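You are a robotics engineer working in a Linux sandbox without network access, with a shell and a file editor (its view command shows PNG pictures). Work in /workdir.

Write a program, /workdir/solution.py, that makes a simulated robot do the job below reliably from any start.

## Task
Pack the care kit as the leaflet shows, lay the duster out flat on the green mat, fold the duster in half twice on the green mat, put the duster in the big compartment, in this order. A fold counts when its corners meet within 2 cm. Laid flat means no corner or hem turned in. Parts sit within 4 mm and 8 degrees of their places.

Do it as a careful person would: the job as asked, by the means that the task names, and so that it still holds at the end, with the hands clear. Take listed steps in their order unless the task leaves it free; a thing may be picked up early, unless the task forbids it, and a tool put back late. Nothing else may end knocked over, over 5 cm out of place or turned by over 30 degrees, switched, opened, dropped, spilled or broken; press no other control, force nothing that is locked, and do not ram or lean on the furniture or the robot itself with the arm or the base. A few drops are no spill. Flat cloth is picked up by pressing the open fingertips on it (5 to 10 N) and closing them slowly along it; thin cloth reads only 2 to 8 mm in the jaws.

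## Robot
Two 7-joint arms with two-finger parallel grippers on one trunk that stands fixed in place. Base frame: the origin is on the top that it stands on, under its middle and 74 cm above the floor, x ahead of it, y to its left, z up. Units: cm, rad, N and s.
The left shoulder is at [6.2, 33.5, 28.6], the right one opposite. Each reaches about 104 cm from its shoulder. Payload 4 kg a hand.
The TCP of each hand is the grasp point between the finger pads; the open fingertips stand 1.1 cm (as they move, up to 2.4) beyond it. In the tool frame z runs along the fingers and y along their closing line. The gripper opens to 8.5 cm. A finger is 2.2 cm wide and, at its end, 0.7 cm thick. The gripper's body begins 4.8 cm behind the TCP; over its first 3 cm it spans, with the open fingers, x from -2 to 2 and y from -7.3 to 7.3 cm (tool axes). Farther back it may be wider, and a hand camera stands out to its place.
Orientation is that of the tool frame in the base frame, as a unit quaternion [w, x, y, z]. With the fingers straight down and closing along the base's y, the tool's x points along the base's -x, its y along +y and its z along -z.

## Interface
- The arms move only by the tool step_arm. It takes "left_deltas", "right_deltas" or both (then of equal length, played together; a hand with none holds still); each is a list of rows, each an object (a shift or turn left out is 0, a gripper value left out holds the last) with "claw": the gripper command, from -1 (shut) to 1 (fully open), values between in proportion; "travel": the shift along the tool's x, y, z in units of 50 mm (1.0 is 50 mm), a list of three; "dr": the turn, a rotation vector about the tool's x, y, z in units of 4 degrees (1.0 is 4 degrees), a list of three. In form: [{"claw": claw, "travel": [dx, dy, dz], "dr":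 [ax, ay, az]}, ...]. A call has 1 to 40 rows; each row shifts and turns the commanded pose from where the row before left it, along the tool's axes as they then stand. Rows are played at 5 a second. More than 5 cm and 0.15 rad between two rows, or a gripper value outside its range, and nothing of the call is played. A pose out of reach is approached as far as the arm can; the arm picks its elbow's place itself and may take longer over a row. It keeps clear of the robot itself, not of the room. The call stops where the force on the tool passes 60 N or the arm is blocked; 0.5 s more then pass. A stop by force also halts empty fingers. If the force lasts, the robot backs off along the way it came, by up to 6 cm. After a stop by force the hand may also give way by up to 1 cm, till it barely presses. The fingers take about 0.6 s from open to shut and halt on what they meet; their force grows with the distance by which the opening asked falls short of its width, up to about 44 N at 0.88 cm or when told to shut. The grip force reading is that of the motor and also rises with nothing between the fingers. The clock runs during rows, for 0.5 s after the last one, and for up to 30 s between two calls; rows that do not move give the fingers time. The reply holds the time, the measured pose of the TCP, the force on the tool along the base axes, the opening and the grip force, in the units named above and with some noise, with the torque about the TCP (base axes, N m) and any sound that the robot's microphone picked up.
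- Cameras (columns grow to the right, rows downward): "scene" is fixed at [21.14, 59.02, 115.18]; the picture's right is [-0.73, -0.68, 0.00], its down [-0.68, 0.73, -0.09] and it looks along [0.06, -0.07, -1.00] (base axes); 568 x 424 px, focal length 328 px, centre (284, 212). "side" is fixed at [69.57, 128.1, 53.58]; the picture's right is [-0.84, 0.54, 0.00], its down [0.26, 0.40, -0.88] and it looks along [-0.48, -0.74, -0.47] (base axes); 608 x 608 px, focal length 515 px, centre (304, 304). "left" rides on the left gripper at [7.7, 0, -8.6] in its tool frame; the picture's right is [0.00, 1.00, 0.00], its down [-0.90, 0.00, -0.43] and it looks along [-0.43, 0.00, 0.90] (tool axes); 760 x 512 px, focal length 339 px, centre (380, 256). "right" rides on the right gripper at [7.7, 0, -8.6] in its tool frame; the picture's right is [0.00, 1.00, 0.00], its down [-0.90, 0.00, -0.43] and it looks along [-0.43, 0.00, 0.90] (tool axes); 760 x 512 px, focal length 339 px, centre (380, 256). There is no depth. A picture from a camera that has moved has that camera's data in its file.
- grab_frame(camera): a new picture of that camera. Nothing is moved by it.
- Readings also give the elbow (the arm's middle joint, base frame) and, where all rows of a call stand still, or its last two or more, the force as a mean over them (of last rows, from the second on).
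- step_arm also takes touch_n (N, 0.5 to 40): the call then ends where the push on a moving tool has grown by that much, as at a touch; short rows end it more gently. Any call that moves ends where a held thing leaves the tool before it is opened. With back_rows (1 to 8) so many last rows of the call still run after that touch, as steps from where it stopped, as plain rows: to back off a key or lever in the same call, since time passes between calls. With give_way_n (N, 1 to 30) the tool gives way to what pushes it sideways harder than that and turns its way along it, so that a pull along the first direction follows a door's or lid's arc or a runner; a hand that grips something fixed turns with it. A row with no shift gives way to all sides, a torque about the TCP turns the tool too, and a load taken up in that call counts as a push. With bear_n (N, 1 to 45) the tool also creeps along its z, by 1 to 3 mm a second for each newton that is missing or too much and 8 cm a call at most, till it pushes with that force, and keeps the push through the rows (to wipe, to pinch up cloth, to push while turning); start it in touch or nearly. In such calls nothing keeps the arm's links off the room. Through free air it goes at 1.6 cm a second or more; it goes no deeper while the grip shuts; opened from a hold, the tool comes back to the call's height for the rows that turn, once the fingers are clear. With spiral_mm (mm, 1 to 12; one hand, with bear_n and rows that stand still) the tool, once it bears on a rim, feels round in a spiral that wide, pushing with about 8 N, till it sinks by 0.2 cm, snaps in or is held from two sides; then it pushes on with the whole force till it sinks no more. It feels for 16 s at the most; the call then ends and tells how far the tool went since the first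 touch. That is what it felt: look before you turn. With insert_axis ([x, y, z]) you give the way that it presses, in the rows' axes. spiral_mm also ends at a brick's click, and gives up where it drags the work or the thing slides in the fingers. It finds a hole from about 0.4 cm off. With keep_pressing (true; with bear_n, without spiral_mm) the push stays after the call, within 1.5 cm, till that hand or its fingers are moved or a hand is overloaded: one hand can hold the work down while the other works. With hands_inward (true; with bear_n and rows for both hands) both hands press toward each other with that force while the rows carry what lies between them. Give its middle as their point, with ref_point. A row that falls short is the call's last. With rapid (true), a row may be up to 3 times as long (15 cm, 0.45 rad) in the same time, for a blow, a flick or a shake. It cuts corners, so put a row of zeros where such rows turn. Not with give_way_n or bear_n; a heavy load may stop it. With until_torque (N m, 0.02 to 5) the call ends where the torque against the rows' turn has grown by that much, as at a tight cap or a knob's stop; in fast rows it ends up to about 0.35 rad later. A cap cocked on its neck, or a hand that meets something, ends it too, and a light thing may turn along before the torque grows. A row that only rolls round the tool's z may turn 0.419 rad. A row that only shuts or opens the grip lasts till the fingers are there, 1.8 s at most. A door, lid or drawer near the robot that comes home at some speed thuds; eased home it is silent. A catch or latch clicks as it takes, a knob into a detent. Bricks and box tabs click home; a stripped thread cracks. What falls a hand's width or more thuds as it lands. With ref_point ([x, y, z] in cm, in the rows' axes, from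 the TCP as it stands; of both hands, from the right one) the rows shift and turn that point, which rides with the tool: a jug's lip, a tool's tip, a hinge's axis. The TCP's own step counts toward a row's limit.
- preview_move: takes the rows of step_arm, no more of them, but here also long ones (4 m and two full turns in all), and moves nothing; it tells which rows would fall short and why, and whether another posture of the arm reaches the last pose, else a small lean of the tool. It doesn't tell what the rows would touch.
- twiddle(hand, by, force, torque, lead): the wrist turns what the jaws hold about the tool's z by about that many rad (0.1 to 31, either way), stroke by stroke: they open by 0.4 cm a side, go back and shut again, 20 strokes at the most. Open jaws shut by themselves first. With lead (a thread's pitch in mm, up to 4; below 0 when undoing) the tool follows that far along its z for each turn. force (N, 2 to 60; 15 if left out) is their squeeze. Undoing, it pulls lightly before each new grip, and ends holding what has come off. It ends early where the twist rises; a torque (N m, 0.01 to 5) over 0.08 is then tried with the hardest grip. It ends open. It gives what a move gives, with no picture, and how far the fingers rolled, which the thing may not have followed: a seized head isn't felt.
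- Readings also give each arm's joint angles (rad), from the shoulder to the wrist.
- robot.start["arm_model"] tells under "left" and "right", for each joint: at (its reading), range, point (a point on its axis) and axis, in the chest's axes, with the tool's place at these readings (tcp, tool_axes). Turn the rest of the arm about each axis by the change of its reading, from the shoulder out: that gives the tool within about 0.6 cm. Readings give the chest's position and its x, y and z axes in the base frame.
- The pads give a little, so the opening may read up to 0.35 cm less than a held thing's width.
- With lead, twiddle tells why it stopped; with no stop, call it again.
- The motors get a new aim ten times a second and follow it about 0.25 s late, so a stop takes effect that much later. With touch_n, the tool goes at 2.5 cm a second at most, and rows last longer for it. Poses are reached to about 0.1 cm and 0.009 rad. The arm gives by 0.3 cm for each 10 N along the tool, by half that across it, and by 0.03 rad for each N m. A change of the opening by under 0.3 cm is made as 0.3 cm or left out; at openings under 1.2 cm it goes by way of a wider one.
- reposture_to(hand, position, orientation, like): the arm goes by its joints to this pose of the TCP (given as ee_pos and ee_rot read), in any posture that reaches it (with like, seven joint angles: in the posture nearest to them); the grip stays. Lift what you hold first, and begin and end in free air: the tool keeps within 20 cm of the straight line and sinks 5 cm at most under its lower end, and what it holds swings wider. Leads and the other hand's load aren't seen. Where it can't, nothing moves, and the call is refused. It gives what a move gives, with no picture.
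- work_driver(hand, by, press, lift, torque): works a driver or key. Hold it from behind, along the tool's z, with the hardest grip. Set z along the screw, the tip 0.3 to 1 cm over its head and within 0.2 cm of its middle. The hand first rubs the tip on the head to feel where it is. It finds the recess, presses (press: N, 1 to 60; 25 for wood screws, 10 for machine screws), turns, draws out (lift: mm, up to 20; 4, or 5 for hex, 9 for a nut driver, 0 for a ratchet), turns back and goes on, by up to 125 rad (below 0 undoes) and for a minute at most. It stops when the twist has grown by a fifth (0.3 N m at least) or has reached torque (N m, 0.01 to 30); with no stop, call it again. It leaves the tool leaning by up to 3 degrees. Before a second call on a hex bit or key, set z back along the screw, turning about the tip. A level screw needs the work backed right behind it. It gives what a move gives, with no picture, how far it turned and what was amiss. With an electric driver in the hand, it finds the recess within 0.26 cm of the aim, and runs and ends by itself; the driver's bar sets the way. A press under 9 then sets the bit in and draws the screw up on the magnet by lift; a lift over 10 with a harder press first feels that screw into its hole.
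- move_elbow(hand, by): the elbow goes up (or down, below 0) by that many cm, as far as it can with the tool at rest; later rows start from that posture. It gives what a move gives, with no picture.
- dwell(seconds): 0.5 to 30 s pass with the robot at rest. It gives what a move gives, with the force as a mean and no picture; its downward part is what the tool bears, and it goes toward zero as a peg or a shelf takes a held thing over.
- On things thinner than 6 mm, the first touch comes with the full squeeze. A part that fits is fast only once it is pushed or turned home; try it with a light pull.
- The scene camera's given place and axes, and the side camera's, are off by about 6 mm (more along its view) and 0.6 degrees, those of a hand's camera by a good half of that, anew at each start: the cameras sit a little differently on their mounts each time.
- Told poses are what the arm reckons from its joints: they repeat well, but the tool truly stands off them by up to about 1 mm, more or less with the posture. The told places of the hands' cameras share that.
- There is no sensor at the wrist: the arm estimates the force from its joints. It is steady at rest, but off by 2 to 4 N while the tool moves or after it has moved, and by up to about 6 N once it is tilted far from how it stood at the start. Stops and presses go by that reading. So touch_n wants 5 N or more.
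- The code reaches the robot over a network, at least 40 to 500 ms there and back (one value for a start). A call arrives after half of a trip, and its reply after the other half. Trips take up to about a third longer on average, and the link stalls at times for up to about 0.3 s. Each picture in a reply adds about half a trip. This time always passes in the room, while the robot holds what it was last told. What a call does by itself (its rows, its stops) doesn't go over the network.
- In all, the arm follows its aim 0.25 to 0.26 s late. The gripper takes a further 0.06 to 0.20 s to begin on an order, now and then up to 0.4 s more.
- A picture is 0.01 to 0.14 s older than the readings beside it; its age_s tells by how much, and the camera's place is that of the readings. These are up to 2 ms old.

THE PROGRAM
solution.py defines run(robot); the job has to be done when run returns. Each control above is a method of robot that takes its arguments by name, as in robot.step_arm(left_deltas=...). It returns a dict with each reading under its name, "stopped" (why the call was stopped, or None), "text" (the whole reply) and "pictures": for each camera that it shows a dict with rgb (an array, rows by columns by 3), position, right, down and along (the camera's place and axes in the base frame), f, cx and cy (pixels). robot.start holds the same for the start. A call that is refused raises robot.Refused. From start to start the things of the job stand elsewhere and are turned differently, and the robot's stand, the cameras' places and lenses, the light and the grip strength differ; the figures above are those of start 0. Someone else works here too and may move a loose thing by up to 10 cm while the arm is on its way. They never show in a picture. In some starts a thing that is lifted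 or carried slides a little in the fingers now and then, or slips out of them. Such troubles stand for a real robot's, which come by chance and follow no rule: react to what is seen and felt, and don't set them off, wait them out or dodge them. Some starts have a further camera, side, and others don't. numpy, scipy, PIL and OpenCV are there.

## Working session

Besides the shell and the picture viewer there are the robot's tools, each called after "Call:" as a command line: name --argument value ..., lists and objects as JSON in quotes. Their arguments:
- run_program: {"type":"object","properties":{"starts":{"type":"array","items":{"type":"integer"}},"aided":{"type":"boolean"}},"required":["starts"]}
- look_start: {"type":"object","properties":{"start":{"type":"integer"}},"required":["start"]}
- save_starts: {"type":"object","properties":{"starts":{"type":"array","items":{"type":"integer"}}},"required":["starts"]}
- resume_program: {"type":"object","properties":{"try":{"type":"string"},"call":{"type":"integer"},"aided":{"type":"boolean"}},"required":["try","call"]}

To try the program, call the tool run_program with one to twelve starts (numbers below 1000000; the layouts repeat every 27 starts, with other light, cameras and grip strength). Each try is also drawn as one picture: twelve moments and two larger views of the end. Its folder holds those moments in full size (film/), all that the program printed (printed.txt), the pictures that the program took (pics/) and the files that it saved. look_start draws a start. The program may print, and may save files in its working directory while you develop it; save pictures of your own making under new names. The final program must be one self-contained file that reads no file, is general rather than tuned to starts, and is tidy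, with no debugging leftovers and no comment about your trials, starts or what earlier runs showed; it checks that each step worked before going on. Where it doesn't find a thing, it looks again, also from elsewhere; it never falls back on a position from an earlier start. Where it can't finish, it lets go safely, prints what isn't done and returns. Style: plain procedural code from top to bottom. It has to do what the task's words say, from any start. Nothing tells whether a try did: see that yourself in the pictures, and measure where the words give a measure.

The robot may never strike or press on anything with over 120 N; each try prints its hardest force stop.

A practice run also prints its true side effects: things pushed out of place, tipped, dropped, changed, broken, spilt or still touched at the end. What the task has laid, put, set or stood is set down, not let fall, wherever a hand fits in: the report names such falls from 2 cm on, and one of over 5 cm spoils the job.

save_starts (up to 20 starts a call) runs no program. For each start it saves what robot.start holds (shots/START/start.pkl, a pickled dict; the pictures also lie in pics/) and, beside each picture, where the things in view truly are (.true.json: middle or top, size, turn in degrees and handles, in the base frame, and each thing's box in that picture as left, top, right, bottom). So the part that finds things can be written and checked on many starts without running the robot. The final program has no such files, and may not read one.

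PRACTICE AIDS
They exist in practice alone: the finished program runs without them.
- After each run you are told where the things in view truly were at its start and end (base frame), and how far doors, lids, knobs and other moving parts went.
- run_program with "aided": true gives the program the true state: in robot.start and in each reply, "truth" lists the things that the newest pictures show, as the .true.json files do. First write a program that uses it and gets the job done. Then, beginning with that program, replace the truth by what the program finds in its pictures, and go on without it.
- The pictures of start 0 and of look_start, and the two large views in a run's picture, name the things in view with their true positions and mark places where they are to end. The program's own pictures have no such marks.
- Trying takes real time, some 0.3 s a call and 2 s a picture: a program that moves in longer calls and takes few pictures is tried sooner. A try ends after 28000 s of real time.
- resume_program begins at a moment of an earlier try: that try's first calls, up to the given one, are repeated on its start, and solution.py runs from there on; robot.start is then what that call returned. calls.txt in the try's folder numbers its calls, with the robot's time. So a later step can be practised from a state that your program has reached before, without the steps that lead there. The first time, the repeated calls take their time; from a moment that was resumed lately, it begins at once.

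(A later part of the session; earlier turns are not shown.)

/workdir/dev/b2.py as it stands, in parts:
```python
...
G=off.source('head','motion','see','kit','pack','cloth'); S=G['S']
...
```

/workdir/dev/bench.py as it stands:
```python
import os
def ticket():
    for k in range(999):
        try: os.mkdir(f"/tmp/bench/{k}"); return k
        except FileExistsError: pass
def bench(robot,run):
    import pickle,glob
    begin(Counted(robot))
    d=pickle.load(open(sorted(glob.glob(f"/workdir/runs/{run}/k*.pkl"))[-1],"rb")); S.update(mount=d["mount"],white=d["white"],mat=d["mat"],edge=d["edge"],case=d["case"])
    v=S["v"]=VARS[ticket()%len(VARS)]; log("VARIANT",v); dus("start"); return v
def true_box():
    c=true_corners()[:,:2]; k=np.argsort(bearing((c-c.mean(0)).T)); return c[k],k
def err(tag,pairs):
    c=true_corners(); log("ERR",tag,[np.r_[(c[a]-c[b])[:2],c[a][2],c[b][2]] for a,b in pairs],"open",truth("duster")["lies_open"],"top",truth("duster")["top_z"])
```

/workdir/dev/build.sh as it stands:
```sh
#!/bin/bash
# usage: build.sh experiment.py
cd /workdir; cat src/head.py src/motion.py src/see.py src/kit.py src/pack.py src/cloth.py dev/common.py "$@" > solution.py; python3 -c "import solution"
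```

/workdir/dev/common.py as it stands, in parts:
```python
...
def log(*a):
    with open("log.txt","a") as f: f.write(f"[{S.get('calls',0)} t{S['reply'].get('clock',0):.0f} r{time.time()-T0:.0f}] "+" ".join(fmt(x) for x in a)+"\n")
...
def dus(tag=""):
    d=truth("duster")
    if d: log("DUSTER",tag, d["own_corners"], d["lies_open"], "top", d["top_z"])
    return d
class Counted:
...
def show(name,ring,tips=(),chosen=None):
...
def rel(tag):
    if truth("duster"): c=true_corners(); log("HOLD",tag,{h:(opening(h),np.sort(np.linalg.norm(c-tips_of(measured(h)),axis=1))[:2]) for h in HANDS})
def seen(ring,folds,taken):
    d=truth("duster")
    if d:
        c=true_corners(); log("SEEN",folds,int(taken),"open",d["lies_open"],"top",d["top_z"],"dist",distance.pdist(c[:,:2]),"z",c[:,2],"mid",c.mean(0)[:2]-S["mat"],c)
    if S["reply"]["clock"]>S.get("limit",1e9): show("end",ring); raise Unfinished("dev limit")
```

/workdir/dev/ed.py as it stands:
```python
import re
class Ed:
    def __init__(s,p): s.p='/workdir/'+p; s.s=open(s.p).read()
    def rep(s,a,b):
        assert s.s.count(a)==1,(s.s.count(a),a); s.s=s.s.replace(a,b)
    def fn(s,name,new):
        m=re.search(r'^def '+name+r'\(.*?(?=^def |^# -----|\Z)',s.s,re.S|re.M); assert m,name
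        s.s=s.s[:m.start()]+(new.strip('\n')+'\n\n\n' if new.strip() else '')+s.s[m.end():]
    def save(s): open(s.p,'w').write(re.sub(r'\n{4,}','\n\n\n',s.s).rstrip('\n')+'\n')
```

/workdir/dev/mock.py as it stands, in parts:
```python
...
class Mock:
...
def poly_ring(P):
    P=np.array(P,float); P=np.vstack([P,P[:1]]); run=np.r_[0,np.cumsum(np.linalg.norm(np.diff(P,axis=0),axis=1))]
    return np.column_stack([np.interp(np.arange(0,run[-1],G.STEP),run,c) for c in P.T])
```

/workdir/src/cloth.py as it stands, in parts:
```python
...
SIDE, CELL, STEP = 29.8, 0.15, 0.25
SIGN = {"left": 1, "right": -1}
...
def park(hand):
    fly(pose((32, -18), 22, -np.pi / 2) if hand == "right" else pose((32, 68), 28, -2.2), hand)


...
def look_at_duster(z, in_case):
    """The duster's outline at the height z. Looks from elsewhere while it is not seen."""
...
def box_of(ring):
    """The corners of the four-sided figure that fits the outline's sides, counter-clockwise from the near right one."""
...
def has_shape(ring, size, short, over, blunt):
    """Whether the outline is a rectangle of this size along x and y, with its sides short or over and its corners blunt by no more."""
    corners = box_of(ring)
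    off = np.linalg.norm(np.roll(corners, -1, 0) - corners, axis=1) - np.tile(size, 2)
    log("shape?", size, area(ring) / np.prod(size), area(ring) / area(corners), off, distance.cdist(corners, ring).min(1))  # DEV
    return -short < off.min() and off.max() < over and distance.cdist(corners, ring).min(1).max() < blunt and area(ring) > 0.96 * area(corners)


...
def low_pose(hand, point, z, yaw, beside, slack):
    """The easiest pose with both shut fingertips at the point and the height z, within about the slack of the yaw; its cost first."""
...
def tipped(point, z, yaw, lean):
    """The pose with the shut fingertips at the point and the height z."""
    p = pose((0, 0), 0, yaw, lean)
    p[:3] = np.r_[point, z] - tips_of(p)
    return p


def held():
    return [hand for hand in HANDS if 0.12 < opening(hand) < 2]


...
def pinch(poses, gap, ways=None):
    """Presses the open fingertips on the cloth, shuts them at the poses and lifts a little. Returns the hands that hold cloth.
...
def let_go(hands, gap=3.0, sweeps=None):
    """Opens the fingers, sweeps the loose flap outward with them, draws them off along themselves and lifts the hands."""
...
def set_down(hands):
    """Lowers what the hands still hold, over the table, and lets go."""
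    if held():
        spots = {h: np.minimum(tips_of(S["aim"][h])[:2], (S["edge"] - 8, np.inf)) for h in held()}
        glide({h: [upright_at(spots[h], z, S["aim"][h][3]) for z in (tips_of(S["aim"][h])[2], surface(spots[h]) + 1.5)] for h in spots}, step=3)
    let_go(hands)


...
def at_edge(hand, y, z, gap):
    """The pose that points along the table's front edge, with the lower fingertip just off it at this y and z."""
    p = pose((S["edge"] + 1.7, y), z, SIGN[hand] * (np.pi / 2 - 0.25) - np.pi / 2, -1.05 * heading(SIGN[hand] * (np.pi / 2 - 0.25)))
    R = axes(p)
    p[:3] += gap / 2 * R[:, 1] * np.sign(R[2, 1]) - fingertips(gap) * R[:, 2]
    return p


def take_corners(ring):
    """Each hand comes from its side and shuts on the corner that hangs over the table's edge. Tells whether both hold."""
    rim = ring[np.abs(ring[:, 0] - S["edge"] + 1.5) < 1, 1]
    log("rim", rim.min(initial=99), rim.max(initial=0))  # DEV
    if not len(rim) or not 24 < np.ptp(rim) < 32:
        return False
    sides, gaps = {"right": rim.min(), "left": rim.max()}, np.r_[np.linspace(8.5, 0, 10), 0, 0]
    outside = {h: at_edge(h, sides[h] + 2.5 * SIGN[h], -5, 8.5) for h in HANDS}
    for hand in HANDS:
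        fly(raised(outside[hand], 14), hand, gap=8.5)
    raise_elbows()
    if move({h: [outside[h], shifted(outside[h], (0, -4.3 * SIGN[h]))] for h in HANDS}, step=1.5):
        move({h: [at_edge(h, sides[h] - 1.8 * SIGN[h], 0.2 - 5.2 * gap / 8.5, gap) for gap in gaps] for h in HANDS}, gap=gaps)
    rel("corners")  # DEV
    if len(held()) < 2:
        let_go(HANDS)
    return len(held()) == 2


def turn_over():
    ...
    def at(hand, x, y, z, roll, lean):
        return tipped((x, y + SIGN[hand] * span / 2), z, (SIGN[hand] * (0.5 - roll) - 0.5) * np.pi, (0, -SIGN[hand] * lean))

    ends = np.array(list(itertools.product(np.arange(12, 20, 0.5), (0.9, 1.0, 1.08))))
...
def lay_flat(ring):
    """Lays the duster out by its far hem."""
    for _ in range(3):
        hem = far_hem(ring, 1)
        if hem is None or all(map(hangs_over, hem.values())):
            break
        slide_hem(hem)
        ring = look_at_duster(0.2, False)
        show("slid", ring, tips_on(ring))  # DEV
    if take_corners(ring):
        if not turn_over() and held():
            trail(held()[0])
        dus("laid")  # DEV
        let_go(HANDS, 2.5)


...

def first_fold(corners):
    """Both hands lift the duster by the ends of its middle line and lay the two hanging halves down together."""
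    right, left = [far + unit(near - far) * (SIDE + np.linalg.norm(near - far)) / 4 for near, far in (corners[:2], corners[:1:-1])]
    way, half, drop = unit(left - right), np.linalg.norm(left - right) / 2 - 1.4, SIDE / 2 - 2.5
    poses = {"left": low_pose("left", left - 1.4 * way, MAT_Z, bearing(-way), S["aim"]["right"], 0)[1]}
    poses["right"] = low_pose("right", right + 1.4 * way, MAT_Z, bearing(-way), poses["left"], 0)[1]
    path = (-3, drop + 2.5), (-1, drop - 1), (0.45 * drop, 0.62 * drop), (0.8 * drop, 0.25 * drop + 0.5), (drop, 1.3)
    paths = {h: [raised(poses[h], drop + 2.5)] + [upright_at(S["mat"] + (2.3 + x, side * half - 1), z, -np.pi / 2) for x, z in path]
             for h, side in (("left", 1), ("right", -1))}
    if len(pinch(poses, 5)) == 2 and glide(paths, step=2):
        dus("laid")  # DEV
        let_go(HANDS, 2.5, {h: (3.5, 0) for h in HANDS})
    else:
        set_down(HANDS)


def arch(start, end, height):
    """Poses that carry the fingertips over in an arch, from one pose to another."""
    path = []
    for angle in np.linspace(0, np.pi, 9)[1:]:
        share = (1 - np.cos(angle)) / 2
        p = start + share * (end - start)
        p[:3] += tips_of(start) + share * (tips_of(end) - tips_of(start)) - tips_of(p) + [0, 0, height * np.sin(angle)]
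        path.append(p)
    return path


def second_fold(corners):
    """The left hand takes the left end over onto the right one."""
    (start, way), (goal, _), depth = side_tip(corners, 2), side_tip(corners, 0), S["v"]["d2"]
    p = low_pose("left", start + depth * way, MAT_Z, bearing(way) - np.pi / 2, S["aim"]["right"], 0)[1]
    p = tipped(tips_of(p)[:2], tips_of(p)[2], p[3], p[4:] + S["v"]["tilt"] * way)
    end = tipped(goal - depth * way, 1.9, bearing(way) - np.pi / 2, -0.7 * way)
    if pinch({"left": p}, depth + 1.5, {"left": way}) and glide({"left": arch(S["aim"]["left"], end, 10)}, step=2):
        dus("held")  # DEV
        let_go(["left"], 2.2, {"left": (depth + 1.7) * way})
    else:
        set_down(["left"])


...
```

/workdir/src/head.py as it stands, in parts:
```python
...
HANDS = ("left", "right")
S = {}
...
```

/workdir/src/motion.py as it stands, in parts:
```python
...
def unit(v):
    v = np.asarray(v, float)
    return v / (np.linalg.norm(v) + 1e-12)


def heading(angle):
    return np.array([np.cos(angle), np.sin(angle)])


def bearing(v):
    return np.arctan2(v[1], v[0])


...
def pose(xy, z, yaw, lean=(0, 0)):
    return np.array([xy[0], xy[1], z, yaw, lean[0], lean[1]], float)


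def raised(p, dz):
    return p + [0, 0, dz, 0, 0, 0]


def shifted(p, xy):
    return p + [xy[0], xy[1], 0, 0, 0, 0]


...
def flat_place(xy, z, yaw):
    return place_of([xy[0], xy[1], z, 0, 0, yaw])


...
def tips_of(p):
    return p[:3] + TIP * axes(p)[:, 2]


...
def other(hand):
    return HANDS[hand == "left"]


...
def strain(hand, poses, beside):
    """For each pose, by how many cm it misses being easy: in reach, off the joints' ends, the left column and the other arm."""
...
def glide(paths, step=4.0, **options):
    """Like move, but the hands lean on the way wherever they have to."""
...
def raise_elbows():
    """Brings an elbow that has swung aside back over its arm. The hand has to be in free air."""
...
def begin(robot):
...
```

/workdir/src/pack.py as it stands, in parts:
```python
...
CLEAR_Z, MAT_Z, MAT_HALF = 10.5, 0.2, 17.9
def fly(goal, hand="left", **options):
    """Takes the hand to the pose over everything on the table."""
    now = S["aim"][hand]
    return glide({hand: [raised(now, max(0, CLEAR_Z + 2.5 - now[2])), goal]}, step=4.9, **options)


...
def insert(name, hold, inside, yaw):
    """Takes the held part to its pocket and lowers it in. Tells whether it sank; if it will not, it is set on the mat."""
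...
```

View /tmp/a.png

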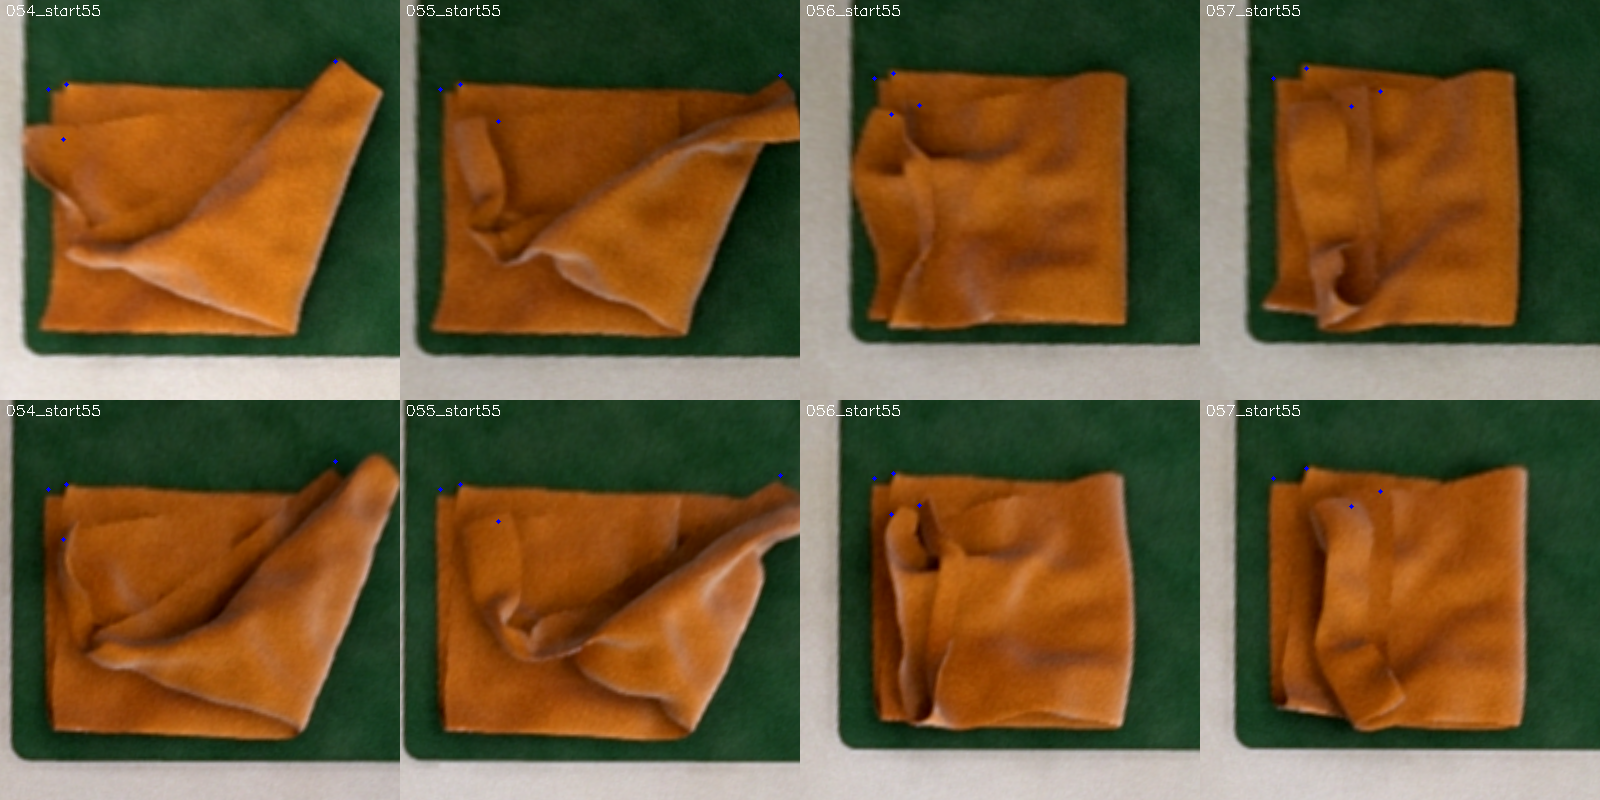

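```bash
cd /workdir; python3 - <<'EOF'
import glob,re,numpy as np
num=lambda s:[float(x) for x in re.findall(r'-?\d+\.\d+',s)]
for d in sorted(glob.glob('runs/0[12345]*')):
    try: L=open(d+'/log.txt').read().split('\n')
    except: continue
    last=None;pin=''
    for l in L:
        if 'pinched' in l or 'VARIANT' in l: pin=l.split('] ',1)[1][:90]
        m=re.search(r'\[\[(-?\d+\.\d+ ){2}-?\d+\.\d+\]( \[(-?\d+\.\d+ ){2}-?\d+\.\d+\]){3}\]',l)
        if m and ('DUSTER' in l or 'SEEN' in l):
            c=np.array(num(m.group(0))).reshape(4,3); D=np.linalg.norm(c[:,None]-c,axis=2)
            for a,b,e,f in ((0,1,3,2),(1,2,0,3)):
                if D[a,b]<4 and D[e,f]<4 and D[a,e]>25 and c[:,2].max()<3:
                    r=np.round(np.r_[(c[a]-c[b])[:2],(c[e]-c[f])[:2]],1)
                    if last is None or np.abs(r-last).max()>.3: print(d[5:],l.split('] ')[1][:14],r,c[:,2],pin)
                    last=r
EOF
```

```text
016_start19 DUSTER folded  [ 2.9  1.8  1.6 -0.8] [2.  1.9 0.5 1.1] pinched {left: [0.15 7.10 0.18], right: [0.15 5.90 0.19]}
016_start20 DUSTER folded  [-1.4 -2.3 -1.3  1.8] [1.  1.5 2.  0.6] pinched {left: [0.15 5.80 0.19], right: [0.20 5.40 0.29]}
016_start24 DUSTER folded  [-1.4  3.1 -1.7 -2.1] [0.3 1.7 1.1 1.5] pinched {left: [0.11 5.80 0.20], right: [0.25 6.50 0.22]}
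023_start23 DUSTER start [ [-0.6  1.8  0.1  0.2] [0.3 1.6 0.8 0.3] VARIANT {depth: 3.20, lean: 0.70, off: 0, gap: 2.20, z: 1.90, z2: 1.45}
024_start23 DUSTER start [ [-0.6  1.8  0.1  0.2] [0.3 1.6 0.8 0.3] VARIANT {depth: 2.60, lean: 0.00, off: 0, gap: 2.40, z: 1.50, z2: 1.35}
031_start32 DUSTER laid [[ [1.  1.5 1.1 2.1] [1.6 1.4 1.1 1.8] pinched {left: [0.36 7.90 0.27], right: [0.24 7.80 0.21]}
031_start38 DUSTER laid [[ [-0.1 -0.1 -0.7 -1.3] [0.3 1.1 2.3 2.1] pinched {left: [0.68 7.00 0.22], right: [0.60 7.70 0.20]}
052_start55 DUSTER laid [[ [ 0.6 -0.8 -0.3 -0.6] [0.3 0.9 0.3 0.3] pinched {left: [0.48 7.00 0.24], right: [0.24 7.00 0.26]}
052_start55 SEEN 1 0 open  [ 0.3 -1.1 -1.  -0.8] [0.3 0.9 0.3 0.3] pinched {left: [0.48 7.00 0.24], right: [0.24 7.00 0.26]}
054_start55 DUSTER start [ [ 0.3 -1.1 -1.  -0.8] [0.3 0.9 0.3 0.3] VARIANT {d2: 3.30, tilt: 0.08}
055_start55 DUSTER start [ [ 0.3 -1.1 -1.  -0.8] [0.3 0.9 0.3 0.3] VARIANT {d2: 4.80, tilt: 0.00}
056_start55 DUSTER start [ [ 0.3 -1.1 -1.  -0.8] [0.3 0.9 0.3 0.3] VARIANT {d2: 4.80, tilt: 0.06}
057_start55 DUSTER start [ [ 0.3 -1.1 -1.  -0.8] [0.3 0.9 0.3 0.3] VARIANT {d2: 6.00, tilt: 0.05}
```

```bash
cd /workdir
python3 - <<'EOF'
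import sys; sys.path.insert(0,'dev')
from ed import Ed
e=Ed('src/cloth.py')
e.fn('take_corners','''
def take_corners(ring, width):
    """Each hand comes from its side and shuts on the corner that hangs over the table's edge. Tells whether both hold."""
    rim = ring[np.abs(ring[:, 0] - S["edge"] + 0.5) < 1, 1]
    log("rim", rim.min(initial=99), rim.max(initial=0))  # DEV
    if not len(rim) or not 0.8 < np.ptp(rim) / width < 1.15:
        return False
    sides, gaps = {"right": rim.min(), "left": rim.max()}, np.r_[np.linspace(8.5, 0, 10), 0, 0]
    outside = {h: at_edge(h, sides[h] + 2.5 * SIGN[h], -5, 8.5) for h in HANDS}
    for hand in HANDS:
        fly(raised(outside[hand], 14), hand, gap=8.5)
    raise_elbows()
    if move({h: [outside[h], shifted(outside[h], (0, -4.3 * SIGN[h]))] for h in HANDS}, step=1.5):
        move({h: [at_edge(h, sides[h] - 1.8 * SIGN[h], 0.2 - 5.2 * gap / 8.5, gap) for gap in gaps] for h in HANDS}, gap=gaps)
    rel("corners")  # DEV
    if len(held()) < 2:
        let_go(HANDS)
    return len(held()) == 2


def rolled(hand, point, z, roll, lean):
    """The pose of a hand that holds a corner from its side, turned over by the share roll, from 0 to 1."""
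    return tipped(point, z, (SIGN[hand] * (0.5 - roll) - 0.5) * np.pi, (0, -SIGN[hand] * lean))
''')
e.rep('''        return tipped((x, y + SIGN[hand] * span / 2), z, (SIGN[hand] * (0.5 - roll) - 0.5) * np.pi, (0, -SIGN[hand] * lean))
''','''        return rolled(hand, (x, y + SIGN[hand] * span / 2), z, roll, lean)
''')
e.rep('if take_corners(ring):','if take_corners(ring, SIDE):')
e.fn('first_fold','''
def first_fold(corners):
    """Both hands lift the duster by the ends of its middle line and lay the two hanging halves down together on the mat.

    Then they turn the strip, closed side to the right, and lay it with one end over the table's edge, ready for the second fold.
    """
    right, left = [far + unit(near - far) * (SIDE + np.linalg.norm(near - far)) / 4 for near, far in (corners[:2], corners[:1:-1])]
    way, half, drop = unit(left - right), np.linalg.norm(left - right) / 2 - 1.4, (SIDE - S["v"]["g1"]) / 2
    poses = {"left": low_pose("left", left - 1.4 * way, MAT_Z, bearing(-way) - np.pi, S["aim"]["right"], 0)[1]}
    poses["right"] = low_pose("right", right + 1.4 * way, MAT_Z, bearing(-way), poses["left"], 0)[1]

    def lay(hand, hems, turn, forward):
        line, yaw = SIGN[hand] * half * heading(np.pi / 2 + turn), turn - np.pi * (1 + SIGN[hand] / 2)
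        marks = (-3, drop + 3, 0), (-1, drop - 1, 0.1), (0.45 * drop, 0.62 * drop, 0.3), (0.8 * drop, 0.25 * drop + 0.5, 0.5), (drop, 1.3, 0.6)
        return [tipped(hems + line + x * forward, z, yaw, -lean * forward) for x, z, lean in marks]

    on_mat, by_edge = S["mat"] + (2.3, -2), np.array([S["edge"] + 2.7 - SIDE / 2, S["mat"][1] - 1.5])
    paths = {}
    for hand in HANDS:
        first = lay(hand, on_mat, 0, np.array([1, 0]))
        turning = [lay(hand, on_mat + t * (by_edge - on_mat), t * np.pi / 2, heading(-t * np.pi / 2))[0] for t in (0, 0.25, 0.5, 0.75)]
        paths[hand] = [raised(poses[hand], drop + 3)] + first, first[-2:0:-1] + turning + lay(hand, by_edge, np.pi / 2, np.array([0, -1]))
    if len(pinch(poses, S["v"]["g1"])) == 2 and all(glide({h: paths[h][k] for h in HANDS}, step=2.5) and dus("laid") for k in (0, 1)):
        let_go(HANDS, 2.5, {h: (0, -2) for h in HANDS})
    else:
        set_down(HANDS)
''')
e.fn('arch','')
e.fn('second_fold','''
def second_fold(ring):
    """Both hands take the strip's end that hangs over the table's edge, and turn it over onto the near end."""
    corners = box_of(ring)
    along = unit(corners[1] - corners[0])
    if not take_corners(ring, SIDE / 2):
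        return
    paths = {}
    for hand in HANDS:
        start = tips_of(S["aim"][hand])[:2]
        shift = (SIDE - 2 * (start - corners[0]) @ along) * along
        paths[hand] = [rolled(hand, start + t * shift, z, roll, 1.05) for t, z, roll in
                       ((0, 3, 0.1), (0.15, 7, 0.25), (0.4, 9.5, 0.45), (0.65, 8.5, 0.65), (0.87, 5, 0.82), (1, 2, 0.93))]
    if glide(paths, step=2):
        dus("held")  # DEV
        let_go(HANDS, 2.2)
    else:
        set_down(HANDS)
''')
e.save()
EOF
cat > dev/e25.py <<'EOF'
VARS=[dict(g1=5.0),dict(g1=3.8)]
def run(robot):
    v=bench(robot,"053_start69")
    ring=look_at_duster(0.4,False); first_fold(box_of(ring))
    ring=look_at_duster(0.6,False); seen(ring,1,False); has_shape(ring,(SIDE,SIDE/2),2,1.6,2.2); show("f1",ring)
    second_fold(ring)
    ring=look_at_duster(1.0,False); seen(ring,2,False); has_shape(ring,(SIDE/2,SIDE/2),2,1.6,2.2); show("end",ring)
EOF
cat > dev/t19.py <<'EOF'
import sys; sys.path.insert(0,'/workdir/dev')
from mock import *
os.makedirs('/tmp/m',exist_ok=True); os.chdir('/tmp/m'); os.system('rm -f *')
G.begin(G.Counted(Mock())); S=G.S; S['v']=dict(g1=4.5,back=2)
mv=G.move
def move(paths,*a,**k):
    if len(paths)==2:
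        P={h:np.array(p) for h,p in paths.items()}
        st=[max(G.strain(h,P[h][i][None],P[G.other(h)][i])[0] for h in P) for i in range(len(P['left']))]
        ln={h:np.linalg.norm(P[h][:,4:],axis=1).max().round(2) for h in P}
        print('  n',len(st),'strain',np.max(st).round(1),'maxlean',ln,'end',{h:P[h][-1].round(2).tolist() for h in P})
    return mv(paths,*a,**k)
G.move=move
def R(x0,x1,y0,y1): return poly_ring([[x0,y0],[x1,y0],[x1,y1],[x0,y1]])
for mat in ((22.7,43),(17.7,43),(17.7,48),(22.7,38)):
    print("MAT",mat); S.update(mat=np.array(mat),edge=mat[0]+22.6,case=G.flat_place(np.add(mat,(1,29.5)),0,0)); mx,my=mat; y=min(my-2.5,44.5)
    G.park('right'); G.first_fold(G.box_of(R(11.4,41.2,y-15,y+15))); G.park('right'); G.fly(G.pose((36,13),35,-np.pi)); print(' fold2')
    G.second_fold(R(S['edge']+2.7-29.8,S['edge']+2,my-16.4,my-1.5))
EOF
rm -rf /tmp/bench/*; dev/build.sh dev/bench.py dev/e25.py; python3 dev/t19.py
```

```text
MAT (22.7, 43)
  n 2 strain 0.0 maxlean {'left': np.float64(0.0), 'right': np.float64(0.0)} end {'left': [26.3, 54.1, 7.56, -4.71, 0.0, 0.0], 'right': [26.3, 26.9, 7.56, -1.57, 0.0, 0.0]}
  n 4 strain 0.0 maxlean {'left': np.float64(0.0), 'right': np.float64(0.0)} end {'left': [26.3, 54.1, 2.56, -4.71, 0.0, 0.0], 'right': [26.3, 26.9, 2.56, -1.57, 0.0, 0.0]}
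  n 10 strain 0.0 maxlean {'left': np.float64(0.0), 'right': np.float64(0.0)} end {'left': [26.3, 54.1, 2.57, -4.71, 0.0, 0.0], 'right': [26.3, 26.9, 2.57, -1.57, 0.0, 0.0]}
  n 1 strain 0.0 maxlean {'left': np.float64(0.0), 'right': np.float64(0.0)} end {'left': [26.3, 54.1, 5.05, -4.71, 0.0, 0.0], 'right': [26.3, 26.9, 5.05, -1.57, 0.0, 0.0]}
  n 19 strain 0.0 maxlean {'left': np.float64(0.6), 'right': np.float64(0.5)} end {'left': [38.98, 54.6, 3.24, -4.71, -0.6, 0.0], 'right': [38.7, 26.96, 3.36, -1.57, -0.47, 0.19]}
  n 39 strain 0.7 maxlean {'left': np.float64(0.61), 'right': np.float64(0.6)} end {'left': [19.5, 27.52, 3.24, -3.14, 0.0, 0.6], 'right': [46.7, 27.52, 3.24, 0.0, 0.0, 0.6]}
  n 1 strain 0.0 maxlean {'left': np.float64(0.6), 'right': np.float64(0.6)} end {'left': [19.5, 25.52, 3.24, -3.14, 0.0, 0.6], 'right': [46.7, 25.52, 3.24, 0.0, 0.0, 0.6]}
  n 5 strain 0.0 maxlean {'left': np.float64(0.6), 'right': np.float64(0.6)} end {'left': [19.5, 23.26, 12.54, -3.14, 0.0, 0.6], 'right': [46.7, 23.26, 12.54, 0.0, 0.0, 0.6]}
 fold2
  n 2 strain 0.0 maxlean {'left': np.float64(1.05), 'right': np.float64(1.05)} end {'left': [46.71, 38.56, -0.78, -0.25, -0.26, -1.02], 'right': [46.71, 29.54, -0.78, -2.89, -0.26, 1.02]}
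  n 12 strain 0.0 maxlean {'left': np.float64(1.05), 'right': np.float64(1.05)} end {'left': [47.51, 41.69, 1.38, -0.25, -0.26, -1.02], 'right': [47.51, 26.41, 1.38, -2.89, -0.26, 1.02]}
  n 23 strain 0.0 maxlean {'left': np.float64(1.05), 'right': np.float64(1.05)} end {'left': [19.2, 41.75, 3.17, -2.92, 0.0, -1.05], 'right': [19.2, 26.35, 3.17, -0.22, 0.0, 1.05]}
  n 5 strain 0.0 maxlean {'left': np.float64(1.05), 'right': np.float64(1.05)} end {'left': [19.2, 45.22, 11.16, -2.92, 0.0, -1.05], 'right': [19.2, 22.88, 11.16, -0.22, 0.0, 1.05]}
MAT (17.7, 43)
  n 2 strain 0.0 maxlean {'left': np.float64(0.0), 'right': np.float64(0.0)} end {'left': [26.3, 54.1, 7.56, -4.71, 0.0, 0.0], 'right': [26.3, 26.9, 7.56, -1.57, 0.0, 0.0]}
  n 4 strain 0.0 maxlean {'left': np.float64(0.0), 'right': np.float64(0.0)} end {'left': [26.3, 54.1, 2.56, -4.71, 0.0, 0.0], 'right': [26.3, 26.9, 2.56, -1.57, 0.0, 0.0]}
  n 10 strain 0.0 maxlean {'left': np.float64(0.0), 'right': np.float64(0.0)} end {'left': [26.3, 54.1, 2.57, -4.71, 0.0, 0.0], 'right': [26.3, 26.9, 2.57, -1.57, 0.0, 0.0]}
  n 1 strain 0.0 maxlean {'left': np.float64(0.0), 'right': np.float64(0.0)} end {'left': [26.3, 54.1, 5.05, -4.71, 0.0, 0.0], 'right': [26.3, 26.9, 5.05, -1.57, 0.0, 0.0]}
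  n 21 strain 0.1 maxlean {'left': np.float64(0.6), 'right': np.float64(0.55)} end {'left': [33.98, 54.6, 3.24, -4.71, -0.6, 0.0], 'right': [33.85, 27.13, 3.3, -1.57, -0.54, 0.12]}
  n 42 strain 2.2 maxlean {'left': np.float64(0.74), 'right': np.float64(0.6)} end {'left': [14.6, 27.41, 3.15, -3.14, -0.05, 0.66], 'right': [41.7, 27.52, 3.24, 0.0, 0.0, 0.6]}
  n 1 strain 0.0 maxlean {'left': np.float64(0.66), 'right': np.float64(0.6)} end {'left': [14.6, 25.41, 3.15, -3.14, -0.05, 0.66], 'right': [41.7, 25.52, 3.24, 0.0, 0.0, 0.6]}
  n 5 strain 0.0 maxlean {'left': np.float64(0.66), 'right': np.float64(0.6)} end {'left': [14.77, 22.95, 12.3, -3.14, -0.05, 0.66], 'right': [41.7, 23.26, 12.54, 0.0, 0.0, 0.6]}
 fold2
  n 2 strain 0.0 maxlean {'left': np.float64(1.05), 'right': np.float64(1.05)} end {'left': [41.71, 38.56, -0.78, -0.25, -0.26, -1.02], 'right': [41.71, 29.54, -0.78, -2.89, -0.26, 1.02]}
  n 12 strain 0.0 maxlean {'left': np.float64(1.05), 'right': np.float64(1.05)} end {'left': [42.51, 41.69, 1.38, -0.25, -0.26, -1.02], 'right': [42.51, 26.41, 1.38, -2.89, -0.26, 1.02]}
  n 23 strain 0.0 maxlean {'left': np.float64(1.05), 'right': np.float64(1.05)} end {'left': [14.2, 41.75, 3.17, -2.92, 0.0, -1.05], 'right': [14.2, 26.35, 3.17, -0.22, 0.0, 1.05]}
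  n 5 strain 0.0 maxlean {'left': np.float64(1.05), 'right': np.float64(1.05)} end {'left': [14.2, 45.22, 11.16, -2.92, 0.0, -1.05], 'right': [14.2, 22.88, 11.16, -0.22, 0.0, 1.05]}
MAT (17.7, 48)
  n 2 strain 0.0 maxlean {'left': np.float64(0.0), 'right': np.float64(0.0)} end {'left': [26.3, 58.1, 7.56, -4.71, 0.0, 0.0], 'right': [26.3, 30.9, 7.56, -1.57, 0.0, 0.0]}
  n 4 strain 0.0 maxlean {'left': np.float64(0.0), 'right': np.float64(0.0)} end {'left': [26.3, 58.1, 2.56, -4.71, 0.0, 0.0], 'right': [26.3, 30.9, 2.56, -1.57, 0.0, 0.0]}
  n 10 strain 0.0 maxlean {'left': np.float64(0.0), 'right': np.float64(0.0)} end {'left': [26.3, 58.1, 2.57, -4.71, 0.0, 0.0], 'right': [26.3, 30.9, 2.57, -1.57, 0.0, 0.0]}
  n 1 strain 0.0 maxlean {'left': np.float64(0.0), 'right': np.float64(0.0)} end {'left': [26.3, 58.1, 5.05, -4.71, 0.0, 0.0], 'right': [26.3, 30.9, 5.05, -1.57, 0.0, 0.0]}
  n 21 strain 0.0 maxlean {'left': np.float64(0.6), 'right': np.float64(0.5)} end {'left': [33.98, 59.6, 3.24, -4.71, -0.6, 0.0], 'right': [33.67, 31.9, 3.36, -1.57, -0.45, 0.22]}
  n 44 strain 4.3 maxlean {'left': np.float64(0.9), 'right': np.float64(0.64)} end {'left': [14.4, 32.02, 2.77, -3.14, 0.05, 0.9], 'right': [41.7, 32.52, 3.24, 0.0, 0.0, 0.6]}
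  n 1 strain 0.0 maxlean {'left': np.float64(0.9), 'right': np.float64(0.6)} end {'left': [14.4, 30.02, 2.77, -3.14, 0.05, 0.9], 'right': [41.7, 30.52, 3.24, 0.0, 0.0, 0.6]}
  n 5 strain 0.0 maxlean {'left': np.float64(0.9), 'right': np.float64(0.6)} end {'left': [14.22, 26.89, 11.26, -3.14, 0.05, 0.9], 'right': [41.7, 28.26, 12.54, 0.0, 0.0, 0.6]}
 fold2
  n 2 strain 0.0 maxlean {'left': np.float64(1.05), 'right': np.float64(1.05)} end {'left': [41.71, 43.56, -0.78, -0.25, -0.26, -1.02], 'right': [41.71, 34.54, -0.78, -2.89, -0.26, 1.02]}
  n 12 strain 0.0 maxlean {'left': np.float64(1.05), 'right': np.float64(1.05)} end {'left': [42.51, 46.69, 1.38, -0.25, -0.26, -1.02], 'right': [42.51, 31.41, 1.38, -2.89, -0.26, 1.02]}
  n 24 strain 0.0 maxlean {'left': np.float64(1.05), 'right': np.float64(1.24)} end {'left': [14.2, 46.75, 3.17, -2.92, 0.0, -1.05], 'right': [14.59, 31.2, 2.76, -0.22, -0.22, 1.22]}
  n 5 strain 0.0 maxlean {'left': np.float64(1.05), 'right': np.float64(1.24)} end {'left': [14.2, 50.22, 11.16, -2.92, 0.0, -1.05], 'right': [15.26, 27.47, 10.06, -0.22, -0.22, 1.22]}
MAT (22.7, 38)
  n 2 strain 0.0 maxlean {'left': np.float64(0.08), 'right': np.float64(0.0)} end {'left': [26.3, 49.11, 7.63, -4.71, 0.0, -0.07], 'right': [26.3, 21.9, 7.56, -1.57, 0.0, 0.0]}
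  n 4 strain 0.0 maxlean {'left': np.float64(0.08), 'right': np.float64(0.0)} end {'left': [26.3, 49.11, 2.63, -4.71, 0.0, -0.07], 'right': [26.3, 21.9, 2.56, -1.57, 0.0, 0.0]}
  n 10 strain 0.0 maxlean {'left': np.float64(0.08), 'right': np.float64(0.0)} end {'left': [26.3, 49.13, 2.64, -4.71, 0.0, -0.07], 'right': [26.3, 21.9, 2.57, -1.57, 0.0, 0.0]}
  n 1 strain 0.0 maxlean {'left': np.float64(0.08), 'right': np.float64(0.0)} end {'left': [26.3, 49.13, 5.13, -4.71, 0.0, -0.07], 'right': [26.3, 21.9, 5.05, -1.57, 0.0, 0.0]}
  n 19 strain 0.0 maxlean {'left': np.float64(0.6), 'right': np.float64(0.53)} end {'left': [38.98, 49.6, 3.24, -4.71, -0.6, 0.0], 'right': [38.81, 22.2, 3.33, -1.57, -0.52, 0.09]}
  n 38 strain 0.7 maxlean {'left': np.float64(0.6), 'right': np.float64(0.6)} end {'left': [19.5, 22.52, 3.24, -3.14, 0.0, 0.6], 'right': [46.7, 22.52, 3.24, 0.0, 0.0, 0.6]}
  n 1 strain 0.0 maxlean {'left': np.float64(0.6), 'right': np.float64(0.6)} end {'left': [19.5, 20.52, 3.24, -3.14, 0.0, 0.6], 'right': [46.7, 20.52, 3.24, 0.0, 0.0, 0.6]}
  n 5 strain 0.0 maxlean {'left': np.float64(0.6), 'right': np.float64(0.6)} end {'left': [19.5, 18.26, 12.54, -3.14, 0.0, 0.6], 'right': [46.7, 18.26, 12.54, 0.0, 0.0, 0.6]}
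 fold2
  n 2 strain 0.0 maxlean {'left': np.float64(1.05), 'right': np.float64(1.05)} end {'left': [46.71, 33.56, -0.78, -0.25, -0.26, -1.02], 'right': [46.71, 24.54, -0.78, -2.89, -0.26, 1.02]}
  n 12 strain 0.0 maxlean {'left': np.float64(1.05), 'right': np.float64(1.05)} end {'left': [47.51, 36.69, 1.38, -0.25, -0.26, -1.02], 'right': [47.51, 21.41, 1.38, -2.89, -0.26, 1.02]}
  n 23 strain 0.0 maxlean {'left': np.float64(1.05), 'right': np.float64(1.05)} end {'left': [19.2, 36.75, 3.17, -2.92, 0.0, -1.05], 'right': [19.2, 21.35, 3.17, -0.22, 0.0, 1.05]}
  n 5 strain 0.0 maxlean {'left': np.float64(1.05), 'right': np.float64(1.05)} end {'left': [19.2, 40.22, 11.16, -2.92, 0.0, -1.05], 'right': [19.2, 17.88, 11.16, -0.22, 0.0, 1.05]}
```

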